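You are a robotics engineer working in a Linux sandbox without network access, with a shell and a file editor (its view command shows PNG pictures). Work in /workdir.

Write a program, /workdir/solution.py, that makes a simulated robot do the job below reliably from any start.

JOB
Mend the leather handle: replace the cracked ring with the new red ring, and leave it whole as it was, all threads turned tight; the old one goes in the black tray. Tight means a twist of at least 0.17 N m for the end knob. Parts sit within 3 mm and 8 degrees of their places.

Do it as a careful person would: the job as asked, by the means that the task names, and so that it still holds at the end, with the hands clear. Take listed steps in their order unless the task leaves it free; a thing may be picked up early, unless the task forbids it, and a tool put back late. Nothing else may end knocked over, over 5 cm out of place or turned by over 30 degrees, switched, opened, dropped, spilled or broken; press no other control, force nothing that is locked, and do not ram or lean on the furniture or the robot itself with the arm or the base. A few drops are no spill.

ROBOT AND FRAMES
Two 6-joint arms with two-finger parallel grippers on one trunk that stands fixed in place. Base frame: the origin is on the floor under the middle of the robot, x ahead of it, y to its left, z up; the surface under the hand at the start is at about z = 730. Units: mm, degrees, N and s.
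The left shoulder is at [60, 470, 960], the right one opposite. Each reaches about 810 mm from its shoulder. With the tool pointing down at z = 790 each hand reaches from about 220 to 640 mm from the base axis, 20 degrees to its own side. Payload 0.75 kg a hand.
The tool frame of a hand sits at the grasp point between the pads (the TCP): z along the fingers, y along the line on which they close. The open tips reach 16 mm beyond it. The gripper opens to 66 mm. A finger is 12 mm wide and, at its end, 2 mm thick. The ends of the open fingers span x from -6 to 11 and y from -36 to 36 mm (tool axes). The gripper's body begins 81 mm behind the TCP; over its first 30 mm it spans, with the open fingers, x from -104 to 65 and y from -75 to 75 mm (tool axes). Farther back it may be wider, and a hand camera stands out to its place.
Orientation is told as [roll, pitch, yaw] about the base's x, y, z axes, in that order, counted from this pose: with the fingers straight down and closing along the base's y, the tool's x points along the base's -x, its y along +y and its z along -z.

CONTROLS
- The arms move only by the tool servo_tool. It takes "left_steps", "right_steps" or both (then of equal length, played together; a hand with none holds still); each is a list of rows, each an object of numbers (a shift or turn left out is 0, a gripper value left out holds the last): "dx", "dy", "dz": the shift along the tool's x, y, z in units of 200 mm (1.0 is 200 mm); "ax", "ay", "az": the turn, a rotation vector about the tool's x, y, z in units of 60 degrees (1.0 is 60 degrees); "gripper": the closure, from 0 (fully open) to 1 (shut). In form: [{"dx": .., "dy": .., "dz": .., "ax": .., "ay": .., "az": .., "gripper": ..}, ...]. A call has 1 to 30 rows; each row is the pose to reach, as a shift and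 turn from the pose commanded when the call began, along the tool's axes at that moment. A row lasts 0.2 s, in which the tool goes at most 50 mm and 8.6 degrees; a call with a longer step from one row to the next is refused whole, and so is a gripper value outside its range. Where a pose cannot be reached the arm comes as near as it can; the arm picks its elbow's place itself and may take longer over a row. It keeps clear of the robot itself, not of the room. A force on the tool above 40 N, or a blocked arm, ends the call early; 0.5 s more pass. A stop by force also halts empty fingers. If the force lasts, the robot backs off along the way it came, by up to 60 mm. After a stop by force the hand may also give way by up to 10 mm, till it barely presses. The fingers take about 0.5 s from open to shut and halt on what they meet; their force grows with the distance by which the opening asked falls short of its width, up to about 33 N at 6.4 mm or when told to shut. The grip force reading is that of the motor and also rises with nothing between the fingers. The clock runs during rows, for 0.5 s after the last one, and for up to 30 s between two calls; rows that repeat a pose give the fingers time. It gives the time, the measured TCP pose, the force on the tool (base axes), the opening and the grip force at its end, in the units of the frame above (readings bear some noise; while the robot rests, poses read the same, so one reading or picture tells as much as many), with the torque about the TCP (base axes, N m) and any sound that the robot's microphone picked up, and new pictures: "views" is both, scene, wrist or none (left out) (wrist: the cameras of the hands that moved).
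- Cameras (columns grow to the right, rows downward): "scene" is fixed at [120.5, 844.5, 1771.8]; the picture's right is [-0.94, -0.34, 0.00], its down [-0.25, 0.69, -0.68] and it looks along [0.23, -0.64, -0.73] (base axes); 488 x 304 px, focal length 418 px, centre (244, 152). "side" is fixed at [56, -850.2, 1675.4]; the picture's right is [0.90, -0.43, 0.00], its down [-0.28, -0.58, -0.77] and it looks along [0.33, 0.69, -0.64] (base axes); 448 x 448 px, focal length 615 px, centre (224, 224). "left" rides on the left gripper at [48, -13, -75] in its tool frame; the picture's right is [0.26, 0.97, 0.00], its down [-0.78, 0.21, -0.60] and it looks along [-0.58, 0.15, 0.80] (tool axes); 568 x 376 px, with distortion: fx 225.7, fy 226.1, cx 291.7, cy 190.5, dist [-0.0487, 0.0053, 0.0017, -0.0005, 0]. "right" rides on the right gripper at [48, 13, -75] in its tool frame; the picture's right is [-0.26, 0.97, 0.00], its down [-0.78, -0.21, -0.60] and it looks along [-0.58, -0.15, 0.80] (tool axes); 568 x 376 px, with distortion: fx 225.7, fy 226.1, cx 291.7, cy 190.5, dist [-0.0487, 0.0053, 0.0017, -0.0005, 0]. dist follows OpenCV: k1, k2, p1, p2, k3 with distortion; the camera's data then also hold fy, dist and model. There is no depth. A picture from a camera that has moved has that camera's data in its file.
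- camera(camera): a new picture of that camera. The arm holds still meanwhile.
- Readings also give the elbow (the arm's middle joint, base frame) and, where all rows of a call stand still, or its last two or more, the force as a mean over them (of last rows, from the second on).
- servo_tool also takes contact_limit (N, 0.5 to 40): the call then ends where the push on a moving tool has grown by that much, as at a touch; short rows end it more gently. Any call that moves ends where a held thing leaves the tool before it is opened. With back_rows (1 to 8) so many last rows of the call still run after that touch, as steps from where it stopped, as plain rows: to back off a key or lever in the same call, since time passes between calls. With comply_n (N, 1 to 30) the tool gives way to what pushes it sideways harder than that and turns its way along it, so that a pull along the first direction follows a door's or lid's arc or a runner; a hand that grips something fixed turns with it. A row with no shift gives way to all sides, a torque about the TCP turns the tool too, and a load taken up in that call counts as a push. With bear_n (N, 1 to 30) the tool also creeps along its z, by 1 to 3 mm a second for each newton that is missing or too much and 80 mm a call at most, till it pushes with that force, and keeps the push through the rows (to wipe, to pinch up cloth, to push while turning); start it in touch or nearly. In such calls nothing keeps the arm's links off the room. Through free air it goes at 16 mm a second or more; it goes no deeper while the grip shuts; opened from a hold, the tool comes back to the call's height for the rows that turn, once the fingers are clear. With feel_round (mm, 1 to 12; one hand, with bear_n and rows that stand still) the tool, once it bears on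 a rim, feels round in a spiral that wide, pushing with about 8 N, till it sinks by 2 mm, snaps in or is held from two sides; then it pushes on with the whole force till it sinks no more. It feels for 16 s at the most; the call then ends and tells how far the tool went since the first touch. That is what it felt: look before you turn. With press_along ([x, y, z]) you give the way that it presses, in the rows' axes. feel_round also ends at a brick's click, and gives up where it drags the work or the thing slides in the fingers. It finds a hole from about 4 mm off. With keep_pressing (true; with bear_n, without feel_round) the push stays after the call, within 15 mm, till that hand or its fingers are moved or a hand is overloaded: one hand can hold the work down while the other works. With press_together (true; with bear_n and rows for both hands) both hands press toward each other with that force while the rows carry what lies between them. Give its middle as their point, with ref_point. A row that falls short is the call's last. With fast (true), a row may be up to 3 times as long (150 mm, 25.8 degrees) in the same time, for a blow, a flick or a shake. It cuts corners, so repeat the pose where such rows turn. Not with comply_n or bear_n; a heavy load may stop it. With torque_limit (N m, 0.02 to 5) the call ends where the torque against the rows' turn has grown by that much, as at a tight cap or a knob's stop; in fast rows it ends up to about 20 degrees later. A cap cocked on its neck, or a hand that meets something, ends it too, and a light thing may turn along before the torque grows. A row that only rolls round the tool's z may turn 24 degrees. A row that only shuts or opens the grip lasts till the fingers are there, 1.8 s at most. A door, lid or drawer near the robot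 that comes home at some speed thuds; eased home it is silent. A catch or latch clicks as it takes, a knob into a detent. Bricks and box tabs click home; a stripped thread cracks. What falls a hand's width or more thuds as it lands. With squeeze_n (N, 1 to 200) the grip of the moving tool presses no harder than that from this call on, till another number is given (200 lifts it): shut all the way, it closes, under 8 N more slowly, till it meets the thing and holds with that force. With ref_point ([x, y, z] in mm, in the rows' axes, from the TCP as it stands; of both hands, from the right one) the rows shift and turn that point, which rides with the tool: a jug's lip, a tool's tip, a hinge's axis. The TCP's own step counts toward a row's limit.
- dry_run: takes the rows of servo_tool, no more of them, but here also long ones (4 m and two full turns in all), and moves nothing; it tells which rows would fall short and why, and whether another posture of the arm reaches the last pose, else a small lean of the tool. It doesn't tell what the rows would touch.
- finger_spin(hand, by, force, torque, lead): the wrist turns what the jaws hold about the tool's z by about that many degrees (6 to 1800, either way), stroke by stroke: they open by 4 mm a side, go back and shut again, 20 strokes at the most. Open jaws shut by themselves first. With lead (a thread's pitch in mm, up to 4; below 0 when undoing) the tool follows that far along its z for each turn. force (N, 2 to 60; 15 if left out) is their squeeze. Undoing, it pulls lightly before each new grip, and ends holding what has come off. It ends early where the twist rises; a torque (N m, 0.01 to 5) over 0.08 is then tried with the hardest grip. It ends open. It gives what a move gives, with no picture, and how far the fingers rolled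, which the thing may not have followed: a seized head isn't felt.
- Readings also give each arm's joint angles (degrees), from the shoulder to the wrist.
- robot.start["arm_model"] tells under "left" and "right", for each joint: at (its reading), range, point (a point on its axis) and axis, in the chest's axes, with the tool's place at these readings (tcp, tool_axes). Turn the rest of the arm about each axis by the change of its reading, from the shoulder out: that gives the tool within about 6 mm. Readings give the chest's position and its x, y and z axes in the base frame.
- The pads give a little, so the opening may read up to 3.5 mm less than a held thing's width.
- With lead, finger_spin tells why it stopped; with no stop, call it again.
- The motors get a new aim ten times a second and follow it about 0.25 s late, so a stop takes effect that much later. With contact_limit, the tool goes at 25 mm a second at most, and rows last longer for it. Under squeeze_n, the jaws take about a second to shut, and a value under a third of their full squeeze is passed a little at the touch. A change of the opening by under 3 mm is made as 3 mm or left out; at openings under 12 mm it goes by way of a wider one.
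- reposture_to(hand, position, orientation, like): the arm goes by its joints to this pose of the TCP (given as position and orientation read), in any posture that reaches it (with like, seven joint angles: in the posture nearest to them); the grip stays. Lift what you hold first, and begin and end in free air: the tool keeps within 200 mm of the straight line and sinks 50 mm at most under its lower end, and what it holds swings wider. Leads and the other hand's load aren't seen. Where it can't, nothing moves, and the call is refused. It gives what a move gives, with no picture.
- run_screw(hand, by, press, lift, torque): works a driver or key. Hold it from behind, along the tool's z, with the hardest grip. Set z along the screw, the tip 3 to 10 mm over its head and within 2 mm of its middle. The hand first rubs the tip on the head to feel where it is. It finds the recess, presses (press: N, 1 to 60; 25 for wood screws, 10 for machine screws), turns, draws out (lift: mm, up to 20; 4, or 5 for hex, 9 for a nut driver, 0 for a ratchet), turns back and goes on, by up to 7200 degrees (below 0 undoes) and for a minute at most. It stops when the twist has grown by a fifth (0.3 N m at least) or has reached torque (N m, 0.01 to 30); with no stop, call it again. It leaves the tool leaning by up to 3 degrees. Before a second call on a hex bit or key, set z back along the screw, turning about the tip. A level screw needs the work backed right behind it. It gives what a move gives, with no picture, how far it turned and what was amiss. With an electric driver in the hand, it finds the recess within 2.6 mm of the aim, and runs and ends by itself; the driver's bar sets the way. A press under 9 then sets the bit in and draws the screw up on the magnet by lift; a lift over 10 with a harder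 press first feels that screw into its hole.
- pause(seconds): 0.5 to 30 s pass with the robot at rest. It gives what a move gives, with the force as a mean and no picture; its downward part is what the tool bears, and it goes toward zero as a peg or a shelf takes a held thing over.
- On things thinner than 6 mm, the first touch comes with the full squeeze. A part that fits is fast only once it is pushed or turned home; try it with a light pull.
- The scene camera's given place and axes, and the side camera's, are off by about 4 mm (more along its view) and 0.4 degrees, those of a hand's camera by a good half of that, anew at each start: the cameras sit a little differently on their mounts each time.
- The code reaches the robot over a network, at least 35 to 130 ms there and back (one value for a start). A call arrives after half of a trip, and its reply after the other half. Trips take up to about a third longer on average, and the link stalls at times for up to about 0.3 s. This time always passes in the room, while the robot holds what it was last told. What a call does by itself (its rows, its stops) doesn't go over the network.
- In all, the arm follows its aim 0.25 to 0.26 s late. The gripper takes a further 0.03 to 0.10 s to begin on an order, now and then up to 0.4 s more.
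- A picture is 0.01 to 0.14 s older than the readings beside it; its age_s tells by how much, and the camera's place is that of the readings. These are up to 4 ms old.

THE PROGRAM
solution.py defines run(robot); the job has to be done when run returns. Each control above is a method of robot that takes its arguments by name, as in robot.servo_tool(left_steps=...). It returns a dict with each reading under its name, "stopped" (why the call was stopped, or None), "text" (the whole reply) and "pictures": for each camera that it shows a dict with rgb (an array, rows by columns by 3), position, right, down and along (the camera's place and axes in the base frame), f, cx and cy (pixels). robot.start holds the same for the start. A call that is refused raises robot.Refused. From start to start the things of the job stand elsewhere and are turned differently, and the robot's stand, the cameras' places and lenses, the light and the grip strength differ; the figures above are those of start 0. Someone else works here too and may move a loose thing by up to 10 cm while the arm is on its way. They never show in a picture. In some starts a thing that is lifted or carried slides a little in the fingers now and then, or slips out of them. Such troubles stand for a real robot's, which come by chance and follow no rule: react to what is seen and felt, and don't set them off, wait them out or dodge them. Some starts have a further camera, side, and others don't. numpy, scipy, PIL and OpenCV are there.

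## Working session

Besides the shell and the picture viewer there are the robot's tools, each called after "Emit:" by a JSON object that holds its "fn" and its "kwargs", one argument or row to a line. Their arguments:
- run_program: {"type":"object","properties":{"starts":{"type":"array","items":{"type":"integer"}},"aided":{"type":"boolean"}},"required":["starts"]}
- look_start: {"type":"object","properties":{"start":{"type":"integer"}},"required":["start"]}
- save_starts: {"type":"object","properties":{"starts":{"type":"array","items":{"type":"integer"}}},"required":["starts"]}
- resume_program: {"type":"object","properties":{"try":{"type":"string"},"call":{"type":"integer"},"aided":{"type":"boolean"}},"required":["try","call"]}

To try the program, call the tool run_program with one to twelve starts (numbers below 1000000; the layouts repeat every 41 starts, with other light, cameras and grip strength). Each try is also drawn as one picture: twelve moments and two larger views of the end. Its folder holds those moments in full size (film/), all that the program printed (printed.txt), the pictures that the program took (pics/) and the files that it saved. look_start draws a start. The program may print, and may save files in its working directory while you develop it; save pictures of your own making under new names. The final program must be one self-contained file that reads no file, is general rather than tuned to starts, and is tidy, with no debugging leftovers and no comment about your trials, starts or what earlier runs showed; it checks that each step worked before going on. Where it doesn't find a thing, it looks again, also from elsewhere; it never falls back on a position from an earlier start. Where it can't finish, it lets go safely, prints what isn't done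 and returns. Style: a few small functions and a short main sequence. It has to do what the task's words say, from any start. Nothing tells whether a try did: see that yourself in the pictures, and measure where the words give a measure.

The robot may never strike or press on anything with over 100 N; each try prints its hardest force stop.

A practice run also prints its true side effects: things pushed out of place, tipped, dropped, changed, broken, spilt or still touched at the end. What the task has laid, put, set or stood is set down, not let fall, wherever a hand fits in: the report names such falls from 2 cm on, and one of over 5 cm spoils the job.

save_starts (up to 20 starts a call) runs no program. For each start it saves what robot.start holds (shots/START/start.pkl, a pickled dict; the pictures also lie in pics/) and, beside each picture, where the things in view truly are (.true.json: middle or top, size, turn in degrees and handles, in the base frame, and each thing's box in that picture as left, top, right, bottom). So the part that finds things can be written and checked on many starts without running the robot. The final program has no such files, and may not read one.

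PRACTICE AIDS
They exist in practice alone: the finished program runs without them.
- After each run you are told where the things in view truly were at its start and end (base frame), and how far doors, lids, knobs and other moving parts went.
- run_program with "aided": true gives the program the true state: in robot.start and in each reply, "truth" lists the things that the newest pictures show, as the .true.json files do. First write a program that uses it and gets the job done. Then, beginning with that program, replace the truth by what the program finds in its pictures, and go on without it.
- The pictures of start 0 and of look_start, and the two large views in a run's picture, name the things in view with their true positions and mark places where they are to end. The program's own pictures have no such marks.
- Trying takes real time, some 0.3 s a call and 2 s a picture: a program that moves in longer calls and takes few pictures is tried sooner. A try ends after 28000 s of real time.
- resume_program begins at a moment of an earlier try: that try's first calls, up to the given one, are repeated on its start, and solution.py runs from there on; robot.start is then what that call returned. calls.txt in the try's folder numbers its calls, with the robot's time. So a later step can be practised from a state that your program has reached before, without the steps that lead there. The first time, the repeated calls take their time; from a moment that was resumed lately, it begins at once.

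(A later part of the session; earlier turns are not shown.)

View /workdir/v/a.png

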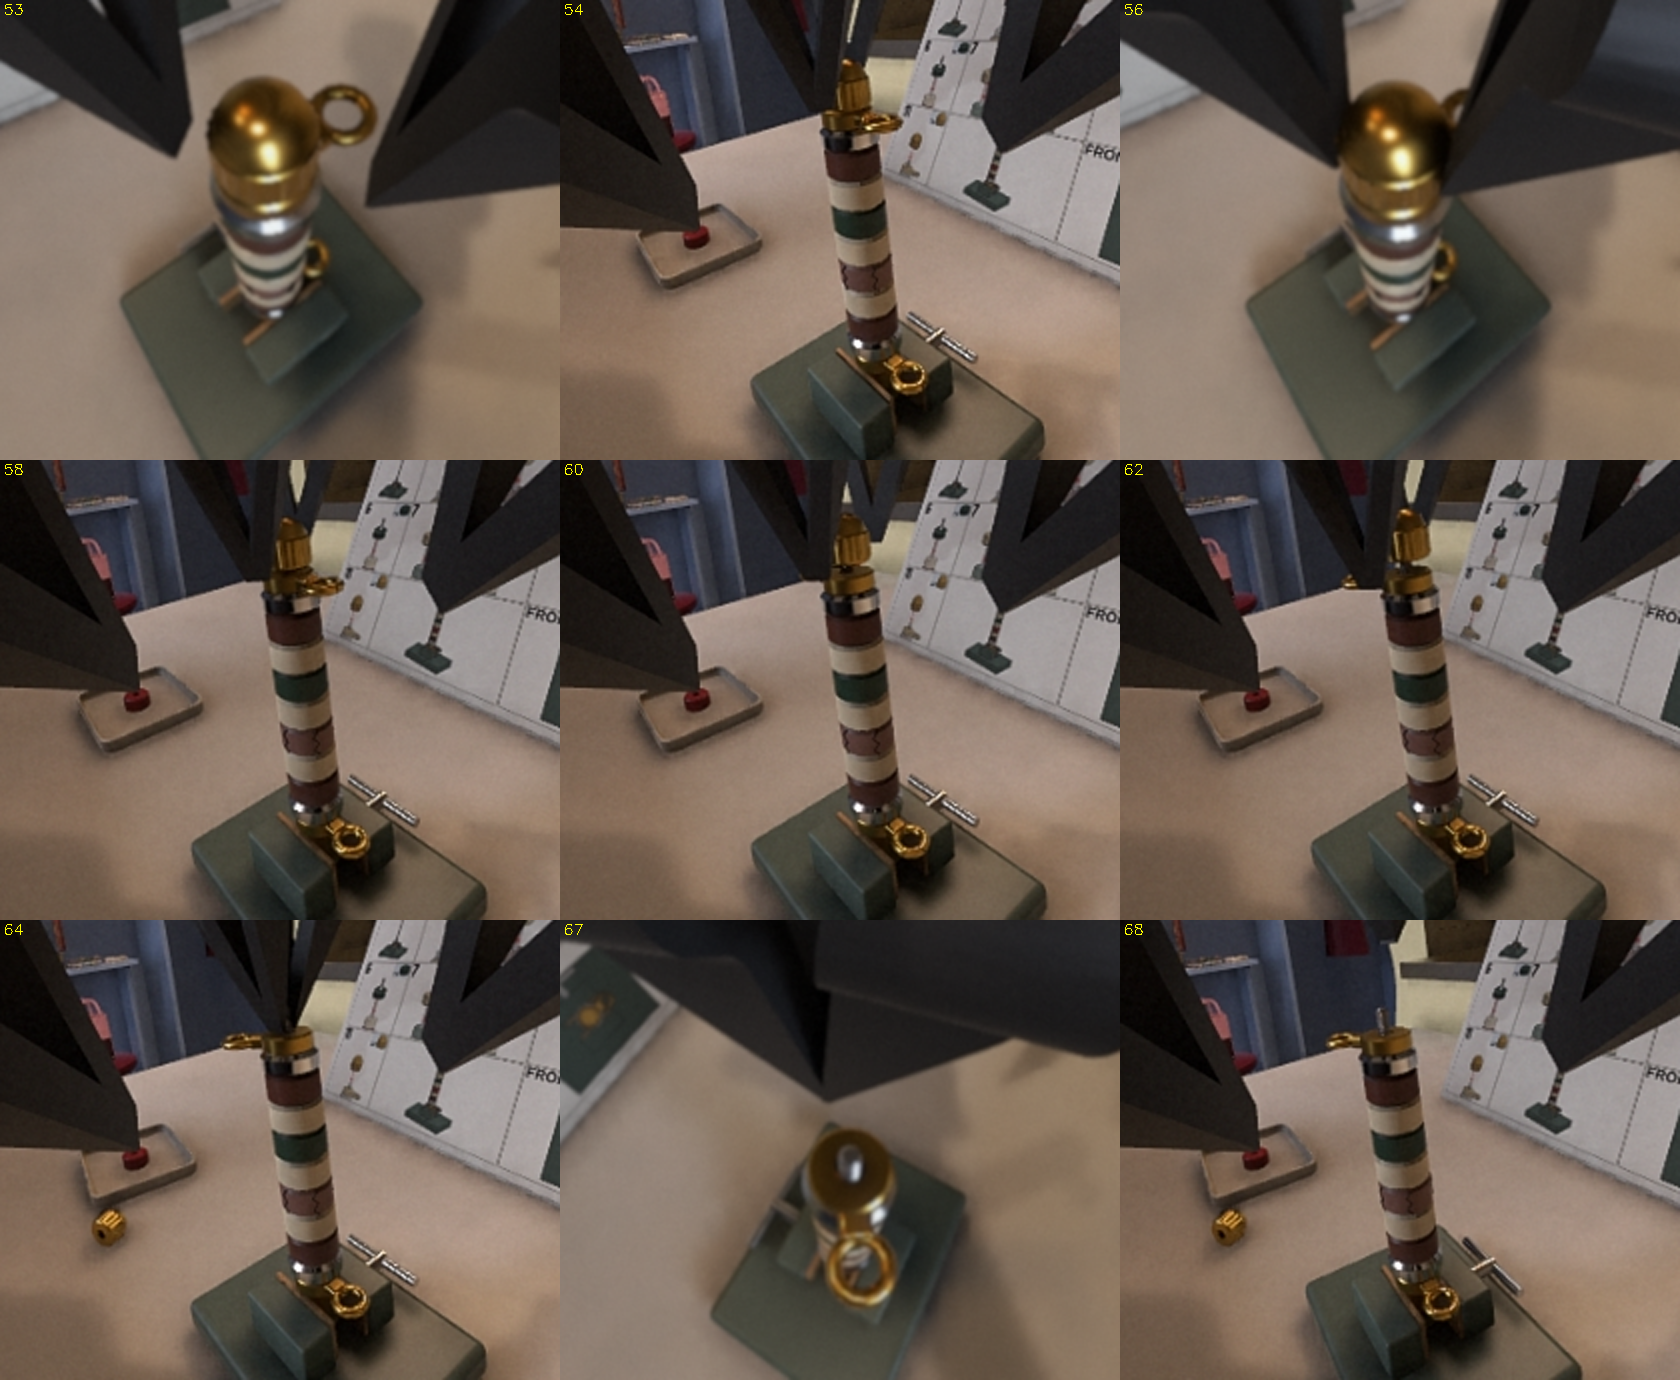

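```bash
cd /workdir && ls && cat core.py
```

```text
ba.py
base.py
core.py
dev.py
e2.py
e3.py
e4.py
e5.py
fing.py
fit0.py
fit1.py
geo.py
kin.py
mont.py
pics
runs
shots
solution.py
start0
summ.py
t1.py
t2.py
t3.py
t4.py
t5.py
t6.py
t7.py
tl.py
up.py
v
import cv2
import numpy as np
from scipy.ndimage import gaussian_filter1d
from scipy.optimize import least_squares
from scipy.spatial.transform import Rotation

UP = np.array([0.0, 0.0, 1.0])
JOINTS = [0, 1, 3, 4, 5, 6]
FRICTION = np.array([0.38, 0.66, 0.43, 0.10, 0.08, 0.28])
SINKING = np.array([1, 1, 1, 1, -1, 1])
SLACK = np.array([0.35, 0.45, 0.45, 0.6, 0.6, 0.6])


def turn(degrees):
    return Rotation.from_rotvec(np.radians(degrees)).as_matrix()


def angles(matrix):
    return np.degrees(Rotation.from_matrix(matrix).as_rotvec())


def frame(place=(0, 0, 0), axes=np.eye(3)):
    pose = np.eye(4)
    pose[:3, :3], pose[:3, 3] = axes, place
    return pose


def apply(pose, points):
    return np.asarray(points) @ pose[:3, :3].T + pose[:3, 3]


def attitude(roll, pitch, yaw):
    return Rotation.from_euler("xyz", [roll, pitch, yaw], degrees=True).as_matrix() @ np.diag([-1.0, 1, -1])


def square(axes):
    left, _, right = np.linalg.svd(np.transpose(axes))
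    return left @ right


def between(a, b, share):
    return frame(a[:3, 3] + share * (b - a)[:3, 3], turn(share * angles(b[:3, :3] @ a[:3, :3].T)) @ a[:3, :3])


class Arm:
    def __init__(self, robot, side):
        self.robot, self.side = robot, side
        model = robot.start["arm_model"][side]
        chest = frame(robot.start["chest position"], square(robot.start["chest axes"]))
        self.home = self.joints = np.array(model["at"])[JOINTS]
        self.limits = np.array(model["range"])[JOINTS]
        self.points = apply(chest, model["point"])[JOINTS]
        self.axes = (model["axis"] @ chest[:3, :3].T)[JOINTS]
        self.axes /= np.linalg.norm(self.axes, axis=1)[:, None]
        self.tool = chest @ frame(model["tcp"], square(model["tool_axes"]))
        self.offset, self.bias, self.way = np.zeros(6), np.zeros(6), np.zeros(6)
        self.read(robot.start)
        self.aim = self.forward(self.joints)
        shot = robot.start["pictures"][side]
        self.mount = np.linalg.inv(self.aim) @ frame(shot["position"], square([shot[k] for k in ("right", "down", "along")]))

    def forward(self, joints):
        pose = np.eye(4)
        for point, spin in zip(self.points, turn(self.axes * (joints - self.home)[:, None])):
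            pose = pose @ frame(point - spin @ point, spin)
        return pose @ self.tool

    def inverse(self, goal, joints):
        def miss(q):
            pose = self.forward(q)
            return np.r_[(pose - goal)[:3, 3], 3 * angles(pose[:3, :3] @ goal[:3, :3].T)]
        for _ in range(40):
            error = miss(joints)
            if np.abs(error).max() < 0.005:
                return joints
            slope = np.array([miss(joints + 0.01 * e) - error for e in np.eye(6)]).T / 0.01
            step = np.linalg.solve(slope.T @ slope + 1e-3 * np.eye(6), slope.T @ error)
            joints = joints - step * min(1, 15 / np.abs(step).max())
        raise RuntimeError(f"out of reach {goal[:3, 3]}")

    def read(self, reply):
        self.reply = reply
        self.width = reply[self.side + "_width"]
        pose = frame(reply[self.side + "_position"], attitude(*reply[self.side + "_orientation"]))
        self.joints = self.inverse(pose, np.array(reply[self.side + "_joint angles"])[JOINTS])

    @property
    def pose(self):
        return self.forward(self.joints + self.offset)

    def send(self, aims, width=None, **options):
        for first in range(0, len(aims), 30):
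            rows, back = [], np.linalg.inv(self.aim)
            for aim in aims[first:first + 30]:
                step = back @ aim
                row = dict(zip(("dx", "dy", "dz", "ax", "ay", "az"), np.round([*step[:3, 3] / 200, *angles(step[:3, :3]) / 60], 7).tolist()))
                rows.append(row if width is None else dict(row, gripper=1 - width / 66))
            self.read(self.robot.servo_tool(**{self.side + "_steps": rows}, **options))
            self.aim = aim
            if self.reply["stopped"]:
                self.aim = self.forward(self.joints)
                return

    def play(self, path, **options):
        """path: true joint angles"""
        before, aims = self.joints, []
        last = before + self.offset
        for q in path:
            self.way = np.clip(self.way * 0.5 + (q - last) / 0.06, -1, 1) if aims else np.clip((q - last) / 0.06, -1, 1)
            command, last = q - self.offset - self.bias + FRICTION * self.way, q
            aims.append(self.forward(command))
        self.send(aims, **options)
        if not self.reply["stopped"]:
            lag = self.joints - command
            moved = (np.abs(self.way) > 0.99) & ((self.joints - before) * self.way > 0.1)
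            self.bias = np.where(moved | (np.abs(self.way) > 0.99), lag + FRICTION * self.way, np.clip(self.bias, lag - FRICTION, lag + FRICTION))

    def line(self, goal, pace=25.0):
        start, q, path = self.pose, self.joints + self.offset, []
        count = 1.6 * max(np.linalg.norm((goal - start)[:3, 3]) / pace, np.linalg.norm(angles(goal[:3, :3] @ start[:3, :3].T)) / 6.5)
        for share in np.linspace(0, np.pi, int(count) + 3)[1:]:
            q = self.inverse(between(start, goal, (1 - np.cos(share)) / 2), q)
            path.append(q)
        return path

    def move(self, goal, pace=25.0, **options):
        self.play(self.line(goal, pace), **options)

    def settle(self, goal, pace=25.0, tol=0.4):
        path = self.line(goal, pace)
        target = path[-1]
        self.play([q - SINKING * SLACK * 1.5 * k for q, k in zip(path, np.linspace(0, 1, len(path) + 1)[1:])])
        self.play([target - SINKING * SLACK * k for k in (0.8, 0.3)])
        for _ in range(4):
            self.play([target])
            if np.linalg.norm((self.pose - goal)[:3, 3]) < tol:
                break

    def grip(self, width, **options):
        self.send([self.aim] * 2, width, **options)

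    def look(self):
        return View(self, self.robot.camera(camera=self.side)["pictures"][self.side])


def lathe(profile, centre=(0, 0), count=40):
    a = np.arange(count) * 2 * np.pi / count
    return np.vstack([np.c_[centre[0] + r * np.cos(a), centre[1] + r * np.sin(a), np.full(count, z)] for r, z in profile])


def finger(side, width, near, far, bulge=0.0):
    return np.array([[x, side * (width / 2 + y), 16 - d] for d in (near, far)
                     for x in (-0.7 - 0.346 * d, 9.1 + 0.205 * d) for y in (0.092 * d, 2.1 + 0.414 * d + bulge)])


BASE = np.vstack([lathe([(1, 0), (2, 1), (2, 13.6), (1.4, 15), (0, 15.6)], (63 * i, 48 * j), 12) for i in (-1, 1) for j in (-1, 1)])
KNOB = lathe([(11.8, 1), (11.8, 11)] + [(10.9 * np.cos(a), 11 + 11 * np.sin(a)) for a in np.linspace(0.1, 1.5, 8)])
EYE = lathe([(6.64 + 2 * np.cos(a), 3.3 + 2 * np.sin(a)) for a in np.linspace(-1.5, 1.5, 7)], (23.9, 0))
STEM = lathe([(15, 40), (15, 170), (12.5, 181)])
SCREW = np.array([[x, y, z] for x in (-24, 24) for y in (40, 54) for z in (20, 36.0)])


class View:
    def __init__(self, arm, shot):
        self.arm, self.joints, self.width = arm, arm.joints, arm.width
        self.lens = np.array([[shot["f"], 0, shot["cx"]], [0, shot["fy"], shot["cy"]], [0, 0, 1]])
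        self.rgb = cv2.undistort(np.float32(shot["rgb"]), self.lens, np.array(shot["dist"]))
        colour = cv2.GaussianBlur(self.rgb, (0, 0), 0.6)
        self.colour = colour / np.median(colour[:100].reshape(-1, 3), 0)

    def camera(self, offset=None):
        return self.arm.forward(self.joints + (self.arm.offset if offset is None else offset)) @ self.arm.mount

    def project(self, points):
        rays = points @ self.lens.T
        return rays[..., :2] / np.maximum(rays[..., 2:], 1)

    def fingers(self, tips=True):
        shapes = [finger(s, self.width, 35, 70, 12) for s in (-1, 1)] + [finger(s, self.width, 0, 40) for s in (-1, 1) if tips]
        return [apply(np.linalg.inv(self.arm.mount), s) for s in shapes]

    def mask(self, shapes, grow=2):
        mask = np.zeros(self.colour.shape[:2], np.uint8)
        for shape in shapes:
            cv2.fillConvexPoly(mask, cv2.convexHull(np.int32(np.round(self.project(shape)))), 1)
        return cv2.dilate(mask, np.ones((2 * grow + 1,) * 2)) > 0

    def edges(self, shape, tint, covers, reach):
        pixels = self.project(shape)
        a = cv2.convexHull(np.float32(pixels), returnPoints=False)[:, 0]
        b = np.roll(a, -1)
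        sides = pixels[b] - pixels[a]
        run = np.r_[0, np.cumsum(np.linalg.norm(sides, axis=1))]
        share, side = np.modf(np.interp(np.arange(0, run[-1] - 1, 2.0), run, np.arange(len(run))))
        side, share = side.astype(int), share[:, None]
        a, b, along = a[side], b[side], sides[side] / np.diff(run)[side, None]
        spots, normal = pixels[a] * (1 - share) + pixels[b] * share, np.c_[along[:, 1], -along[:, 0]]
        free = np.pad(~self.mask(covers)[4:-4, 4:-4], 4)
        seen = free[tuple(np.clip(np.int32(spots[:, ::-1]), 0, np.subtract(free.shape, 1)).T)]
        steps = np.arange(-reach - 2, reach + 2.01, 0.5)
        grid = spots[:, None] + normal[:, None] * steps[:, None]
        profile = sum(cv2.remap(self.colour, np.float32(grid + k * along[:, None]), None, cv2.INTER_LINEAR, borderMode=cv2.BORDER_REPLICATE) for k in (-1, 0, 1)) / 3
        fall = -gaussian_filter1d(profile, 1.5, axis=1, order=1)
        fall = np.linalg.norm(fall, axis=2) if tint is None else fall @ tint
        best = np.argmax(fall[:, 3:-3], 1) + 3
        low, peak, high = (fall[np.arange(len(best)), best + k] for k in (-1, 0, 1))
        shift = steps[best] + 0.5 * np.clip(0.5 * (low - high) / np.minimum(low - 2 * peak + high, -1e-9), -1, 1)
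        weight = seen * np.clip(peak / max(np.percentile(peak[seen], 70) if seen.any() else 1, 1e-6), 0, 1)
        found = spots + normal * shift[:, None]
        self.drawn.append((spots[seen], found[seen]))  # DEV
        return lambda moved: ((self.project(moved[a] * (1 - share) + moved[b] * share) - found) * normal).sum(1) * weight

    def blob(self, tint, level, shape, covers, span=60):
        image = np.clip(self.colour @ tint / (self.colour.mean(2) + 0.05) / level, 0, 1) * 2 - 1
        image[self.mask(self.fingers())] = 0
        stencil = np.float32(self.mask([shape], 0) & ~self.mask(covers, 0))
        score = cv2.GaussianBlur(cv2.matchTemplate(np.pad(np.float32(image), span), stencil, cv2.TM_CCORR), (0, 0), 2)
        return np.subtract(cv2.minMaxLoc(score)[3], span)


GREEN, BRASS, DARK = np.array([-1.0, 1, 0]), np.array([0.5, 0.5, -1]), -np.ones(3)


def fit(scene, x, spread, reaches):
    start = np.array(x, float)
    for reach in reaches:
        items = scene(x)
        for item in items: item[0].drawn = []  # DEV
        gaps = [view.edges(shape, tint if reach > 2.5 else None, covers, reach) for view, shape, tint, covers in items]
        def misfit(x):
            return np.concatenate([gap(item[1]) for gap, item in zip(gaps, scene(x))] + [0.3 * (x - start) / spread])
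        x = least_squares(misfit, x, loss="cauchy", f_scale=reach / 4, x_scale=spread, max_nfev=8).x
    return x


def calibrate_mount(view):
    arm, mount = view.arm, view.arm.mount
    def scene(x):
        arm.mount = frame(x) @ mount
        shapes = view.fingers()
        return [(view, tip, DARK, shapes[:2]) for tip in shapes[2:]]
    x = fit(scene, np.zeros(3), np.full(3, 3.0), (14, 10, 6, 4, 3, 2))
    scene(x)
    print("mount", x)


def handle_items(view, pose):
    base, knob, eye, stem, screw = (apply(pose, s) for s in (BASE, KNOB + 180 * UP, EYE + 172 * UP, STEM, SCREW))
    hand = view.fingers()
    return [(view, base, GREEN, hand + [knob, eye, stem, screw]), (view, knob, BRASS, hand + [eye, stem]), (view, eye, BRASS, hand + [knob, stem])]


def find_handle(view, guess):
    """pose of the vice in the camera's frame"""
    seen = np.linalg.inv(view.camera()) @ guess
    def placed(x):
        return seen @ frame(x[:3] + 190 * UP, turn(x[3:])) @ frame(-190 * UP)
    base, knob, _ = handle_items(view, seen)
    marks, spread = np.outer([10, 190], UP), np.array([8, 8, 8, 3, 3, 3.0])
    goal = view.project(apply(seen, marks)) + [view.blob(GREEN, 0.2, base[1], base[3]), view.blob(BRASS, 0.5, np.vstack([knob[1], apply(seen, lathe([(11, 173)]))]), [])]
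    x = least_squares(lambda x: np.r_[(view.project(apply(placed(x), marks)) - goal).ravel(), x / spread], np.zeros(6)).x
    return placed(fit(lambda x: handle_items(view, placed(x)), x, spread, (8, 6, 4, 3, 2, 1.5)))


def calibrate_arm(arm, sights, vice):
    def placed(x):
        return vice @ frame(x[6:9], turn(x[9] * UP))
    def misfit(x):
        out = [x / np.array([1.5] * 6 + [30, 30, 2, 10])]
        for view, seen in sights:
            error = frame(-190 * UP) @ np.linalg.inv(placed(x)) @ view.camera(x[:6]) @ seen @ frame(190 * UP)
            out += [error[:3, 3] / 0.4, angles(error[:3, :3]) / 0.2]
        return np.concatenate(out)
    s = least_squares(misfit, np.zeros(10))
    print("offsets", s.x, "\n", s.fun[10:].reshape(-1, 6) * [.4, .4, .4, .2, .2, .2])
    arm.offset = s.x[:6]
    return placed(s.x)


def hand(place, yaw, lean=0.0, tip=(4.2, 0, 16)):
    axes = attitude(0, -lean, yaw)
    return frame(place - axes @ tip, axes)
```

```bash
cd /workdir && cat dev.py e5.py tl.py geo.py
```

```text
# ---- development wrapper ----
import pickle, sys, traceback
np.set_printoptions(precision=2, suppress=True, linewidth=200)
LOG = []
class Spy:
    def __init__(s, robot): s.r = robot; s.start = robot.start; s.Refused = robot.Refused; LOG.append(dict(robot.start, call='start', where=''))
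    def __getattr__(s, name):
        def call(**kw):
            r = getattr(s.r, name)(**kw)
            f = sys._getframe(1); w = []; st = {}
            while f and f.f_code.co_name != 'run':
                w.append(f.f_code.co_name); a = f.f_locals.get('self')
                if isinstance(a, Arm): st = dict(side=a.side, offset=np.copy(a.offset), mount=a.mount.copy(), bias=a.bias.copy())
                if f.f_code.co_name == 'play' and 'path' in f.f_locals: st['goal'] = f.f_locals['path'][-1]; keep = st['goal']
                f = f.f_back
            if 'keep' in locals(): st['goal'] = keep
            LOG.append(dict(r, call=name, args=kw, where='<'.join(w), **st)); return r
        return call
def things(r): return {x['name']: x for x in r['truth'] if 'centre' in x}
def say(*a): print(f'[{len(LOG) - 1}]', *a)
def run(robot):
    try: main(Spy(robot))
    except Exception: traceback.print_exc(file=sys.stdout)
    finally: pickle.dump(LOG, open('log.pkl', 'wb'))
def extra(r): return [l for l in r['text'].split('\n') if not l.startswith(('time','left_','right_','chest','left joints','right joints'))]
def begin(robot):
    T=things(robot.start); k=np.array(T['end knob']['centre'])
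    L=Arm(robot,'left'); R=Arm(robot,'right')
    R.move(hand([300,-300,1030],0))
    vice=frame([k[0],k[1],730],turn(T['handle vice']['yaw']*UP))
    az=np.degrees(np.arctan2(k[1]-470,k[0]-60)); out=turn(az*UP)[:,0]
    sights=[]
    for i,(o,yaw,lean) in enumerate([(-30*out+50*UP,0,0),(25*UP,0,5),(25*UP-10*out,50,0),(25*UP-10*out,-50,0),(-45*out-30*UP,0,0)]):
        L.settle(hand(k+o,az+yaw,lean)); v=L.look()
        if i==0: calibrate_mount(v)
        sights.append((v,find_handle(v,vice)))
        vice=calibrate_arm(L,sights,frame([*vice[:2,3],730],vice[:3,:3])); k=apply(vice,191*UP)
    L.move(hand(k-45*out+30*UP,az))
    return L,R,vice,az,out
def main(robot):
    L,R,vice,az,out=begin(robot); b=vice[:3,3]
    azr=np.degrees(np.arctan2(b[1]+470,b[0]-60)); outr=turn(azr*UP)[:,0]
    R.move(hand(b-110*outr+200*UP,azr,45))
    L.grip(40); L.settle(hand(b+210*UP,az,tip=(1.5,0,16))); v=L.look(); say('check',apply(v.camera()@find_handle(v,vice),190*UP)-b)
    L.settle(hand(b+183*UP,az,tip=(1.5,0,16))); L.look(); R.look()
    L.grip(0); say(L.width,L.reply['left_finger_force'],L.pose[:3,3]-b); L.look()
    for i in range(8):
        r=robot.finger_spin(hand='left',by=-720,force=30,lead=-1.25); L.read(r); say(extra(r),L.width,L.pose[:3,3]-b,r['time'],L.joints)
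        R.look(); say(things(LOG[-1]).get('end knob'),things(LOG[-1]).get('strap lug'))
        if L.width<25: break
    L.aim=L.forward(L.joints)
    L.look(); L.move(frame(40*UP)@L.pose,8); L.look(); R.look()
import sys,pickle,glob,numpy as np,cv2
from core import *
from geo import tile,save
np.set_printoptions(precision=1,suppress=True,linewidth=220)
def load(run): return pickle.load(open(glob.glob(f'runs/{run}*/log.pkl')[0],'rb'))
class Fake:
    def __init__(s,L): s.start=L[0]
def extra(r): return [l for l in r['text'].split('\n') if not l.startswith(('time','left_','right_','chest','left joints','right joints'))]
def show(L,idx,crop=(150,0,430,230),s=2,cols=3,f='v/a.png'):
    ims=[]
    for i in idx:
        for p in L[i]['pictures'].values():
            im=cv2.resize(p['rgb'][crop[1]:crop[3],crop[0]:crop[2]][::-1,::-1],None,fx=s,fy=s,interpolation=cv2.INTER_CUBIC)
            cv2.putText(im,str(i),(3,14),0,.5,(255,255,0)); ims.append(im)
    save(f,tile(ims,cols))
if __name__=='__main__':
    L=load(sys.argv[1]); A={s:Arm(Fake(L),s) for s in('left','right')}
    if sys.argv[2]=='show':
        idx=[i for i,e in enumerate(L) if i and e['pictures']]; print(idx); show(L,eval(sys.argv[3]),*eval(sys.argv[4]) if len(sys.argv)>4 else [])
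        sys.exit()
    for i in range(int(sys.argv[2]),min(len(L),int(sys.argv[3])+1)):
        e=L[i]
        if 'left_position' not in e: print(i,e['call']); continue
        s=e.get('side','left'); a=A[s]; a.read(e); a.offset=e.get('offset',a.offset); o=[]
        if 'goal' in e: o=['err',(a.pose-a.forward(e['goal']))[:3,3],np.array2string(a.joints+a.offset-e['goal'],precision=2)]
        print(i,e['where'].replace('send<','').replace('play<','')[:18],a.pose[:3,3],*o,'F',np.array(e[s+'_contact_force']),e[s+'_ft_torque'][2],'w',a.width,*extra(e))
import numpy as np, cv2, pickle, json, glob
from scipy.spatial.transform import Rotation as Rot
R0=np.diag([-1.,1,-1])
def rot(rpy): return Rot.from_euler('xyz',rpy,degrees=True).as_matrix()@R0
def KD(p):
    K=np.array([[p['f'],0,p['cx']],[0,p.get('fy',p['f']),p['cy']],[0,0,1.]])
    return K,np.array(p.get('dist',np.zeros(5)),float)
def axes(p):
    A=np.array([p['right'],p['down'],p['along']]).T
    u,_,v=np.linalg.svd(A); return u@v
def projc(p,c):
    K,D=KD(p)
    x=c[...,0]/c[...,2]; y=c[...,1]/c[...,2]; r=x*x+y*y
    g=1+D[0]*r+D[1]*r*r+D[4]*r**3
    u=x*g+2*D[2]*x*y+D[3]*(r+2*x*x); v=y*g+D[2]*(r+2*y*y)+2*D[3]*x*y
    return np.stack([K[0,0]*u+K[0,2],K[1,1]*v+K[1,2]],-1)
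def proj(p,X,R=None,t=None):
    R=axes(p) if R is None else R; t=np.array(p['position']) if t is None else t
    return projc(p,(np.asarray(X,float)-t)@R)
def top(p,z,x0,x1,y0,y1,res,R=None,t=None):
    xs=np.arange(x1,x0,-res); ys=np.arange(y1,y0,-res)
    X=np.stack([*np.meshgrid(xs,ys,indexing='ij'),np.full((len(xs),len(ys)),z)],-1)
    uv=proj(p,X,R,t).astype(np.float32)
    return cv2.remap(p['rgb'],uv[...,0],uv[...,1],cv2.INTER_CUBIC)
def truth(s):
    T={}
    for f in glob.glob(f'shots/{s}/pics/*.true.json'):
        for t in json.load(open(f))['things']:
            if 'centre' in t: T[t['name']]=t
    return T
def tile(ims,cols):
    h=max(i.shape[0] for i in ims); w=max(i.shape[1] for i in ims)
    rows=(len(ims)+cols-1)//cols
    M=np.zeros((rows*h,cols*w,3),np.uint8)
    for k,i in enumerate(ims): M[k//cols*h:k//cols*h+i.shape[0],k%cols*w:k%cols*w+i.shape[1]]=i
    return M
def save(f,im): cv2.imwrite(f,im[...,::-1])
def load(run):
    L=pickle.load(open(glob.glob(f'runs/{run}*/log.pkl')[0],'rb')); out=[]
    for e in L:
        out.append(dict({k:v for k,v in (out[-1] if out else {}).items() if k!='pictures'},**e))
    return out
np.set_printoptions(precision=1,suppress=True,linewidth=200)
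```

View /workdir/start0/pics/000_side.png

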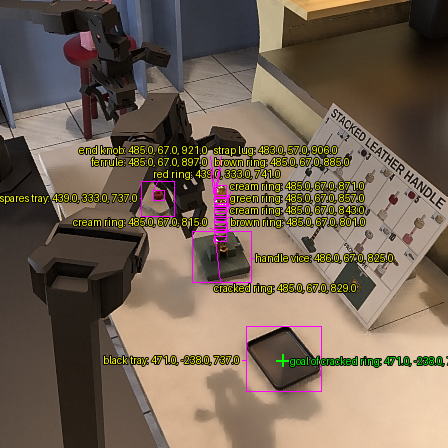

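```bash
cd /workdir && ls runs runs/007* && rm -f v/a.png && python3 tl.py 007 show '[i for i in idx[:12]]' && python3 tl.py 007 0 70
```

```text
runs:
003_start0
004_start7
005_start4
006_start13
006_start20
007_start13

runs/007_start13:
calls.txt
film
film.png
log.pkl
pics
printed.txt
solution.py
[8, 15, 22, 29, 36, 46, 53, 54, 56, 58, 60, 62, 64, 65, 67, 68]
0  [ 306.3  177.9 1105.8] F [-0.5  0.8 -0.3] 0.02 w 66.0
1 move<begin<main [ 303.7 -301.9 1046.2] err [-0.5 -1.9  0.2] [-0.66 -0.4   0.36  0.61 -0.13 -0.5 ] F [3.  1.4 1.4] -0.03 w 66.0
2 settle<begin<main [347.7 129.7 993.2] err [-0.  -0.4 -2.6] [ 0.13  0.42 -0.13 -0.21  0.15  0.21] F [-2.4  2.8 -0.6] 0.0 w 66.0
3 settle<begin<main [342.5 123.8 989. ] err [-1.2 -2.2  0.2] [ 0.35  0.1  -0.2  -0.12 -0.01 -0.06] F [ 0.1 -0.9  1.8] -0.09 w 66.0
4 settle<begin<main [343.8 126.6 986.2] err [ 1.2  1.6 -0.8] [-0.38 -0.09  0.28  0.3  -0.2   0.05] F [ 2.  -1.   0.3] -0.02 w 66.0
5 settle<begin<main [340.7 124.3 987.2] err [-1.9 -0.7  0.2] [ 0.16 -0.01 -0.02  0.2   0.23 -0.29] F [-2.3  2.2 -2.1] 0.03 w 66.0
6 settle<begin<main [344.5 126.1 988.6] err [1.9 1.1 1.6] [-0.23  0.02 -0.33 -0.1   0.32 -0.14] F [ 0.5 -0.1 -0.3] -0.07 w 66.0
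7 settle<begin<main [340.8 122.9 985.9] err [-1.8 -2.1 -1.1] [ 0.44 -0.02  0.25 -0.2  -0.42  0.45] F [ 2.1 -2.3  0. ] -0.05 w 66.0
8 camera
9 settle<begin<main [363.4 115.4 972.8] err [3.5 2.4 2. ] [-0.56 -0.08 -0.26  0.11  0.21 -0.87] F [ 0.  -0.3  2.4] 0.01 w 66.0
10 settle<begin<main [352.6 106.1 963.3] err [-3.  -3.1 -0.3] [ 0.54 -0.02  0.1  -0.05 -0.29  0.23] F [ 0.1 -0.1  0.8] -0.03 w 66.0
11 settle<begin<main [357.3 111.5 961.2] err [ 2.9  3.2 -0.7] [-0.59  0.1  -0.04  0.18  0.24  0.09] F [-1.7  2.   0.1] 0.02 w 66.0
12 settle<begin<main [351.1 106.4 961.2] err [-3.3 -1.9 -0.7] [ 0.56  0.12 -0.06 -0.23  0.25  0.08] F [ 1.1 -1.  -1.7] 0.01 w 66.0
13 settle<begin<main [357.4 110.1 963.7] err [3.  1.8 1.8] [-0.46 -0.23  0.03  0.09 -0.19 -0.05] F [ 1.8 -2.2  0.7] 0.03 w 66.0
14 settle<begin<main [352.6 106.9 961.7] err [-1.8 -1.4 -0.2] [ 0.21 -0.    0.05  0.17 -0.05  0.09] F [-2.  2.  0.] -0.03 w 66.0
15 camera
16 settle<begin<main [356.7 123.6 970.8] err [ 1.6 -0.4  0.5] [-0.09  0.18 -0.37 -0.06  0.08 -0.11] F [-0.3  0.3 -0.7] -0.03 w 66.0
17 settle<begin<main [349.1 119.5 962.4] err [-1.6 -0.7 -0.8] [ 0.36  0.07  0.05 -0.35  0.07  0.36] F [ 0.9 -0.5  1.9] -0.05 w 66.0
18 settle<begin<main [351.8 121.3 961.1] err [ 2.2  2.  -0.3] [-0.37 -0.02  0.1  -0.03 -0.08  0.06] F [ 0.6 -0.4  1.2] 0.04 w 66.0
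19 settle<begin<main [348.  117.8 961.1] err [-1.6 -1.5 -0.3] [ 0.15  0.02  0.04  0.28 -0.08 -0.48] F [-1.1  0.6 -0.5] 0.03 w 66.0
20 settle<begin<main [349.7 120.  960.9] err [ 0.   0.7 -0.5] [-0.12 -0.01  0.11  0.12  0.01  0.28] F [-1.3  0.7 -1.5] -0.06 w 66.0
21 settle<begin<main [348.8 118.2 963.1] err [-0.8 -1.1  1.7] [ 0.11 -0.02 -0.3   0.12  0.29  0.02] F [-1.1  1.6 -0.6] 0.08 w 66.0
22 camera
23 settle<begin<main [350.5 119.9 970.2] err [-0.2  1.6  0.2] [-0.05 -0.25  0.35 -0.13 -0.06  0.01] F [-0.8  0.1 -1.6] 0.06 w 66.0
24 settle<begin<main [346.1 113.4 963.2] err [-0.3 -1.1  0.3] [ 0.09 -0.01 -0.04  0.06 -0.13 -0.23] F [0.6 0.  1.1] 0.0 w 66.0
25 settle<begin<main [345.1 114.7 959.8] err [-0.1  1.1 -1.3] [-0.04 -0.17  0.52 -0.09 -0.42  0.15] F [ 0.6 -0.6  0.6] -0.07 w 66.0
26 settle<begin<main [345.8 113.6 960.8] err [ 0.5 -0.  -0.3] [-0.01  0.04  0.   -0.08 -0.11  0.08] F [-2.8  2.3 -0.9] 0.02 w 66.0
27 settle<begin<main [345.2 113.2 961.3] err [-0.1 -0.4  0.2] [ 0.01  0.02 -0.06  0.07 -0.01 -0.33] F [ 0.7 -0.4 -0.2] 0.04 w 66.0
28 settle<begin<main [345.8 113.6 961.3] err [ 0.5 -0.   0.2] [ 0.02  0.06 -0.13 -0.17  0.07  0.23] F [ 1.4 -2.3  1. ] -0.03 w 66.0
29 camera
30 settle<begin<main [334.9 145.5 916. ] err [1.9 0.6 1.7] [-0.26 -0.   -0.34  0.02  0.31  0.29] F [ 2.2 -2.3  0.1] 0.01 w 66.0
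31 settle<begin<main [326.5 140.2 907. ] err [-1.7 -2.  -0.7] [ 0.33  0.01  0.13  0.05 -0.33 -0.25] F [ 0.  -0.8  1. ] -0.01 w 66.0
32 settle<begin<main [327.3 144.1 904.7] err [ 0.3  2.6 -1.4] [-0.39 -0.01  0.31  0.3   0.01 -0.12] F [-1.3  1.8 -0.2] -0.05 w 66.0
33 settle<begin<main [324.  140.3 905.1] err [-3.  -1.2 -1. ] [ 0.53  0.1   0.06 -0.27  0.16  0.54] F [-0.6  1.2 -0.3] -0.05 w 66.0
34 settle<begin<main [330.5 143.6 907.3] err [3.5 2.1 1.3] [-0.59  0.02 -0.29  0.08  0.29 -0.43] F [-1.2 -0.6 -1.8] 0.02 w 66.0
35 settle<begin<main [326.2 138.2 907.1] err [-0.8 -3.3  1. ] [ 0.43  0.05 -0.29 -0.16 -0.15  0.09] F [ 0.9 -1.1 -0.3] -0.01 w 66.0
36 camera
37 move<begin<main [331.2 140.3 965.7] err [ 1.4  2.1 -1.7] [-0.47 -0.03  0.37  0.33 -0.31 -0.14] F [-0.6  0.2 -1.6] -0.05 w 66.0
38 move<main [296.3   5.1 941. ] err [-5.3  3.8 -3.7] [ 0.85  0.56 -0.19 -1.6  -0.06  1.55] F [-0.8 -3.   0.1] -0.04 w 66.0
39 grip<main [330.8 140.6 966.5] F [ 0.2 -0.3 -0.4] 0.03 w 40.0
40 settle<main [360.5 109.5 965.7] err [-1.6 -0.8  0.3] [ 0.12  0.12 -0.25  0.24  0.43 -0.28] F [-2.   2.4 -1.2] 0.0 w 40.0
41 settle<main [356.6 105.3 957.4] err [-1.  -1.1 -0.8] [ 0.23 -0.04  0.22 -0.12 -0.35  0.04] F [-0.2 -0.4  2.3] -0.03 w 40.0
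42 settle<main [357.5 107.  956.1] err [ 1.   1.5 -0.3] [-0.08 -0.    0.06 -0.3   0.08  0.06] F [-3.   3.5 -1. ] -0.02 w 40.0
43 settle<main [356.1 103.6 957.4] err [-0.4 -1.9  1.1] [ 0.18  0.02 -0.24 -0.   -0.05  0.05] F [-0.7  0.5  0.1] 0.01 w 40.0
44 settle<main [358.1 107.7 957.6] err [1.5 2.2 1.2] [-0.36 -0.03 -0.19  0.1   0.45  0.09] F [-0.6 -1.4  0.6] 0.07 w 40.0
45 settle<main [354.6 104.  955.1] err [-1.9 -1.5 -1.3] [ 0.21  0.    0.26  0.21 -0.32 -0.18] F [ 1.7 -0.7  0.9] -0.01 w 40.0
46 camera
47 settle<main [364.  110.2 939.7] err [1.6 0.3 1.3] [-0.31  0.23 -0.64  0.34  0.61 -0.16] F [-0.1 -2.   0.3] 0.06 w 40.0
48 settle<main [355.3 104.6 932. ] err [-2.5 -1.7  0.8] [ 0.59 -0.2   0.16 -0.53 -0.13  0.37] F [ 0.6 -0.2  1.7] -0.02 w 40.0
49 settle<main [358.6 107.6 926.9] err [ 2.   2.1 -2.5] [-0.28  0.29  0.02 -0.19  0.03  0.17] F [-3.   2.9 -0.5] 0.02 w 40.0
50 settle<main [354.3 102.9 928.9] err [-2.2 -2.6 -0.4] [ 0.31  0.1  -0.07  0.23 -0.09 -0.06] F [ 0.7 -1.7 -1.2] 0.0 w 40.0
51 settle<main [359.7 109.1 931.1] err [3.2 3.6 1.8] [-0.72 -0.42  0.33  0.34 -0.17 -0.23] F [ 1.  -1.8 -0.7] -0.03 w 40.0
52 settle<main [354.  102.8 930.2] err [-2.5 -2.7  0.8] [ 0.43 -0.05 -0.07  0.02 -0.04  0.02] F [-1.6  2.8 -0.9] -0.05 w 40.0
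53 camera
54 camera
55 grip<main [357.9 104.7 929.9] F [-1.3  4.1  0.8] -0.03 w 21.2
56 camera
57 main [357.  105.6 927.9] F [ 0.2 -0.2  0.5] 0.01 w 54.1 fingers rolled: -720.0 strokes: 6
58 camera
59 main [359.7 102.4 929.8] F [ 2.9 -1.   0.7] 0.01 w 66.0 fingers rolled: -720.0 strokes: 6
60 camera
61 main [355.4 109.4 924.8] F [-1.8  1.6 -1.3] -0.02 w 53.9 fingers rolled: -720.0 strokes: 6
62 camera
63 main [356.7 106.2 924.8] F [ 0.4 -2.4 -1.2] 0.06 w 5.3 fingers rolled: -150.0 strokes: 2 stopped: the grip shut on nothing
64 camera
65 camera
66 move<main [356.3 106.8 964.9] err [-0.4  0.6  0.1] [-0.02 -0.05  0.07  0.01  0.12 -0.01] F [-0.3 -0.3 -1.4] 0.02 w 0.0 stopped in row 10 (left hand): the held thing left the tool; the commanded pose is now the measured one
67 camera
68 camera
```

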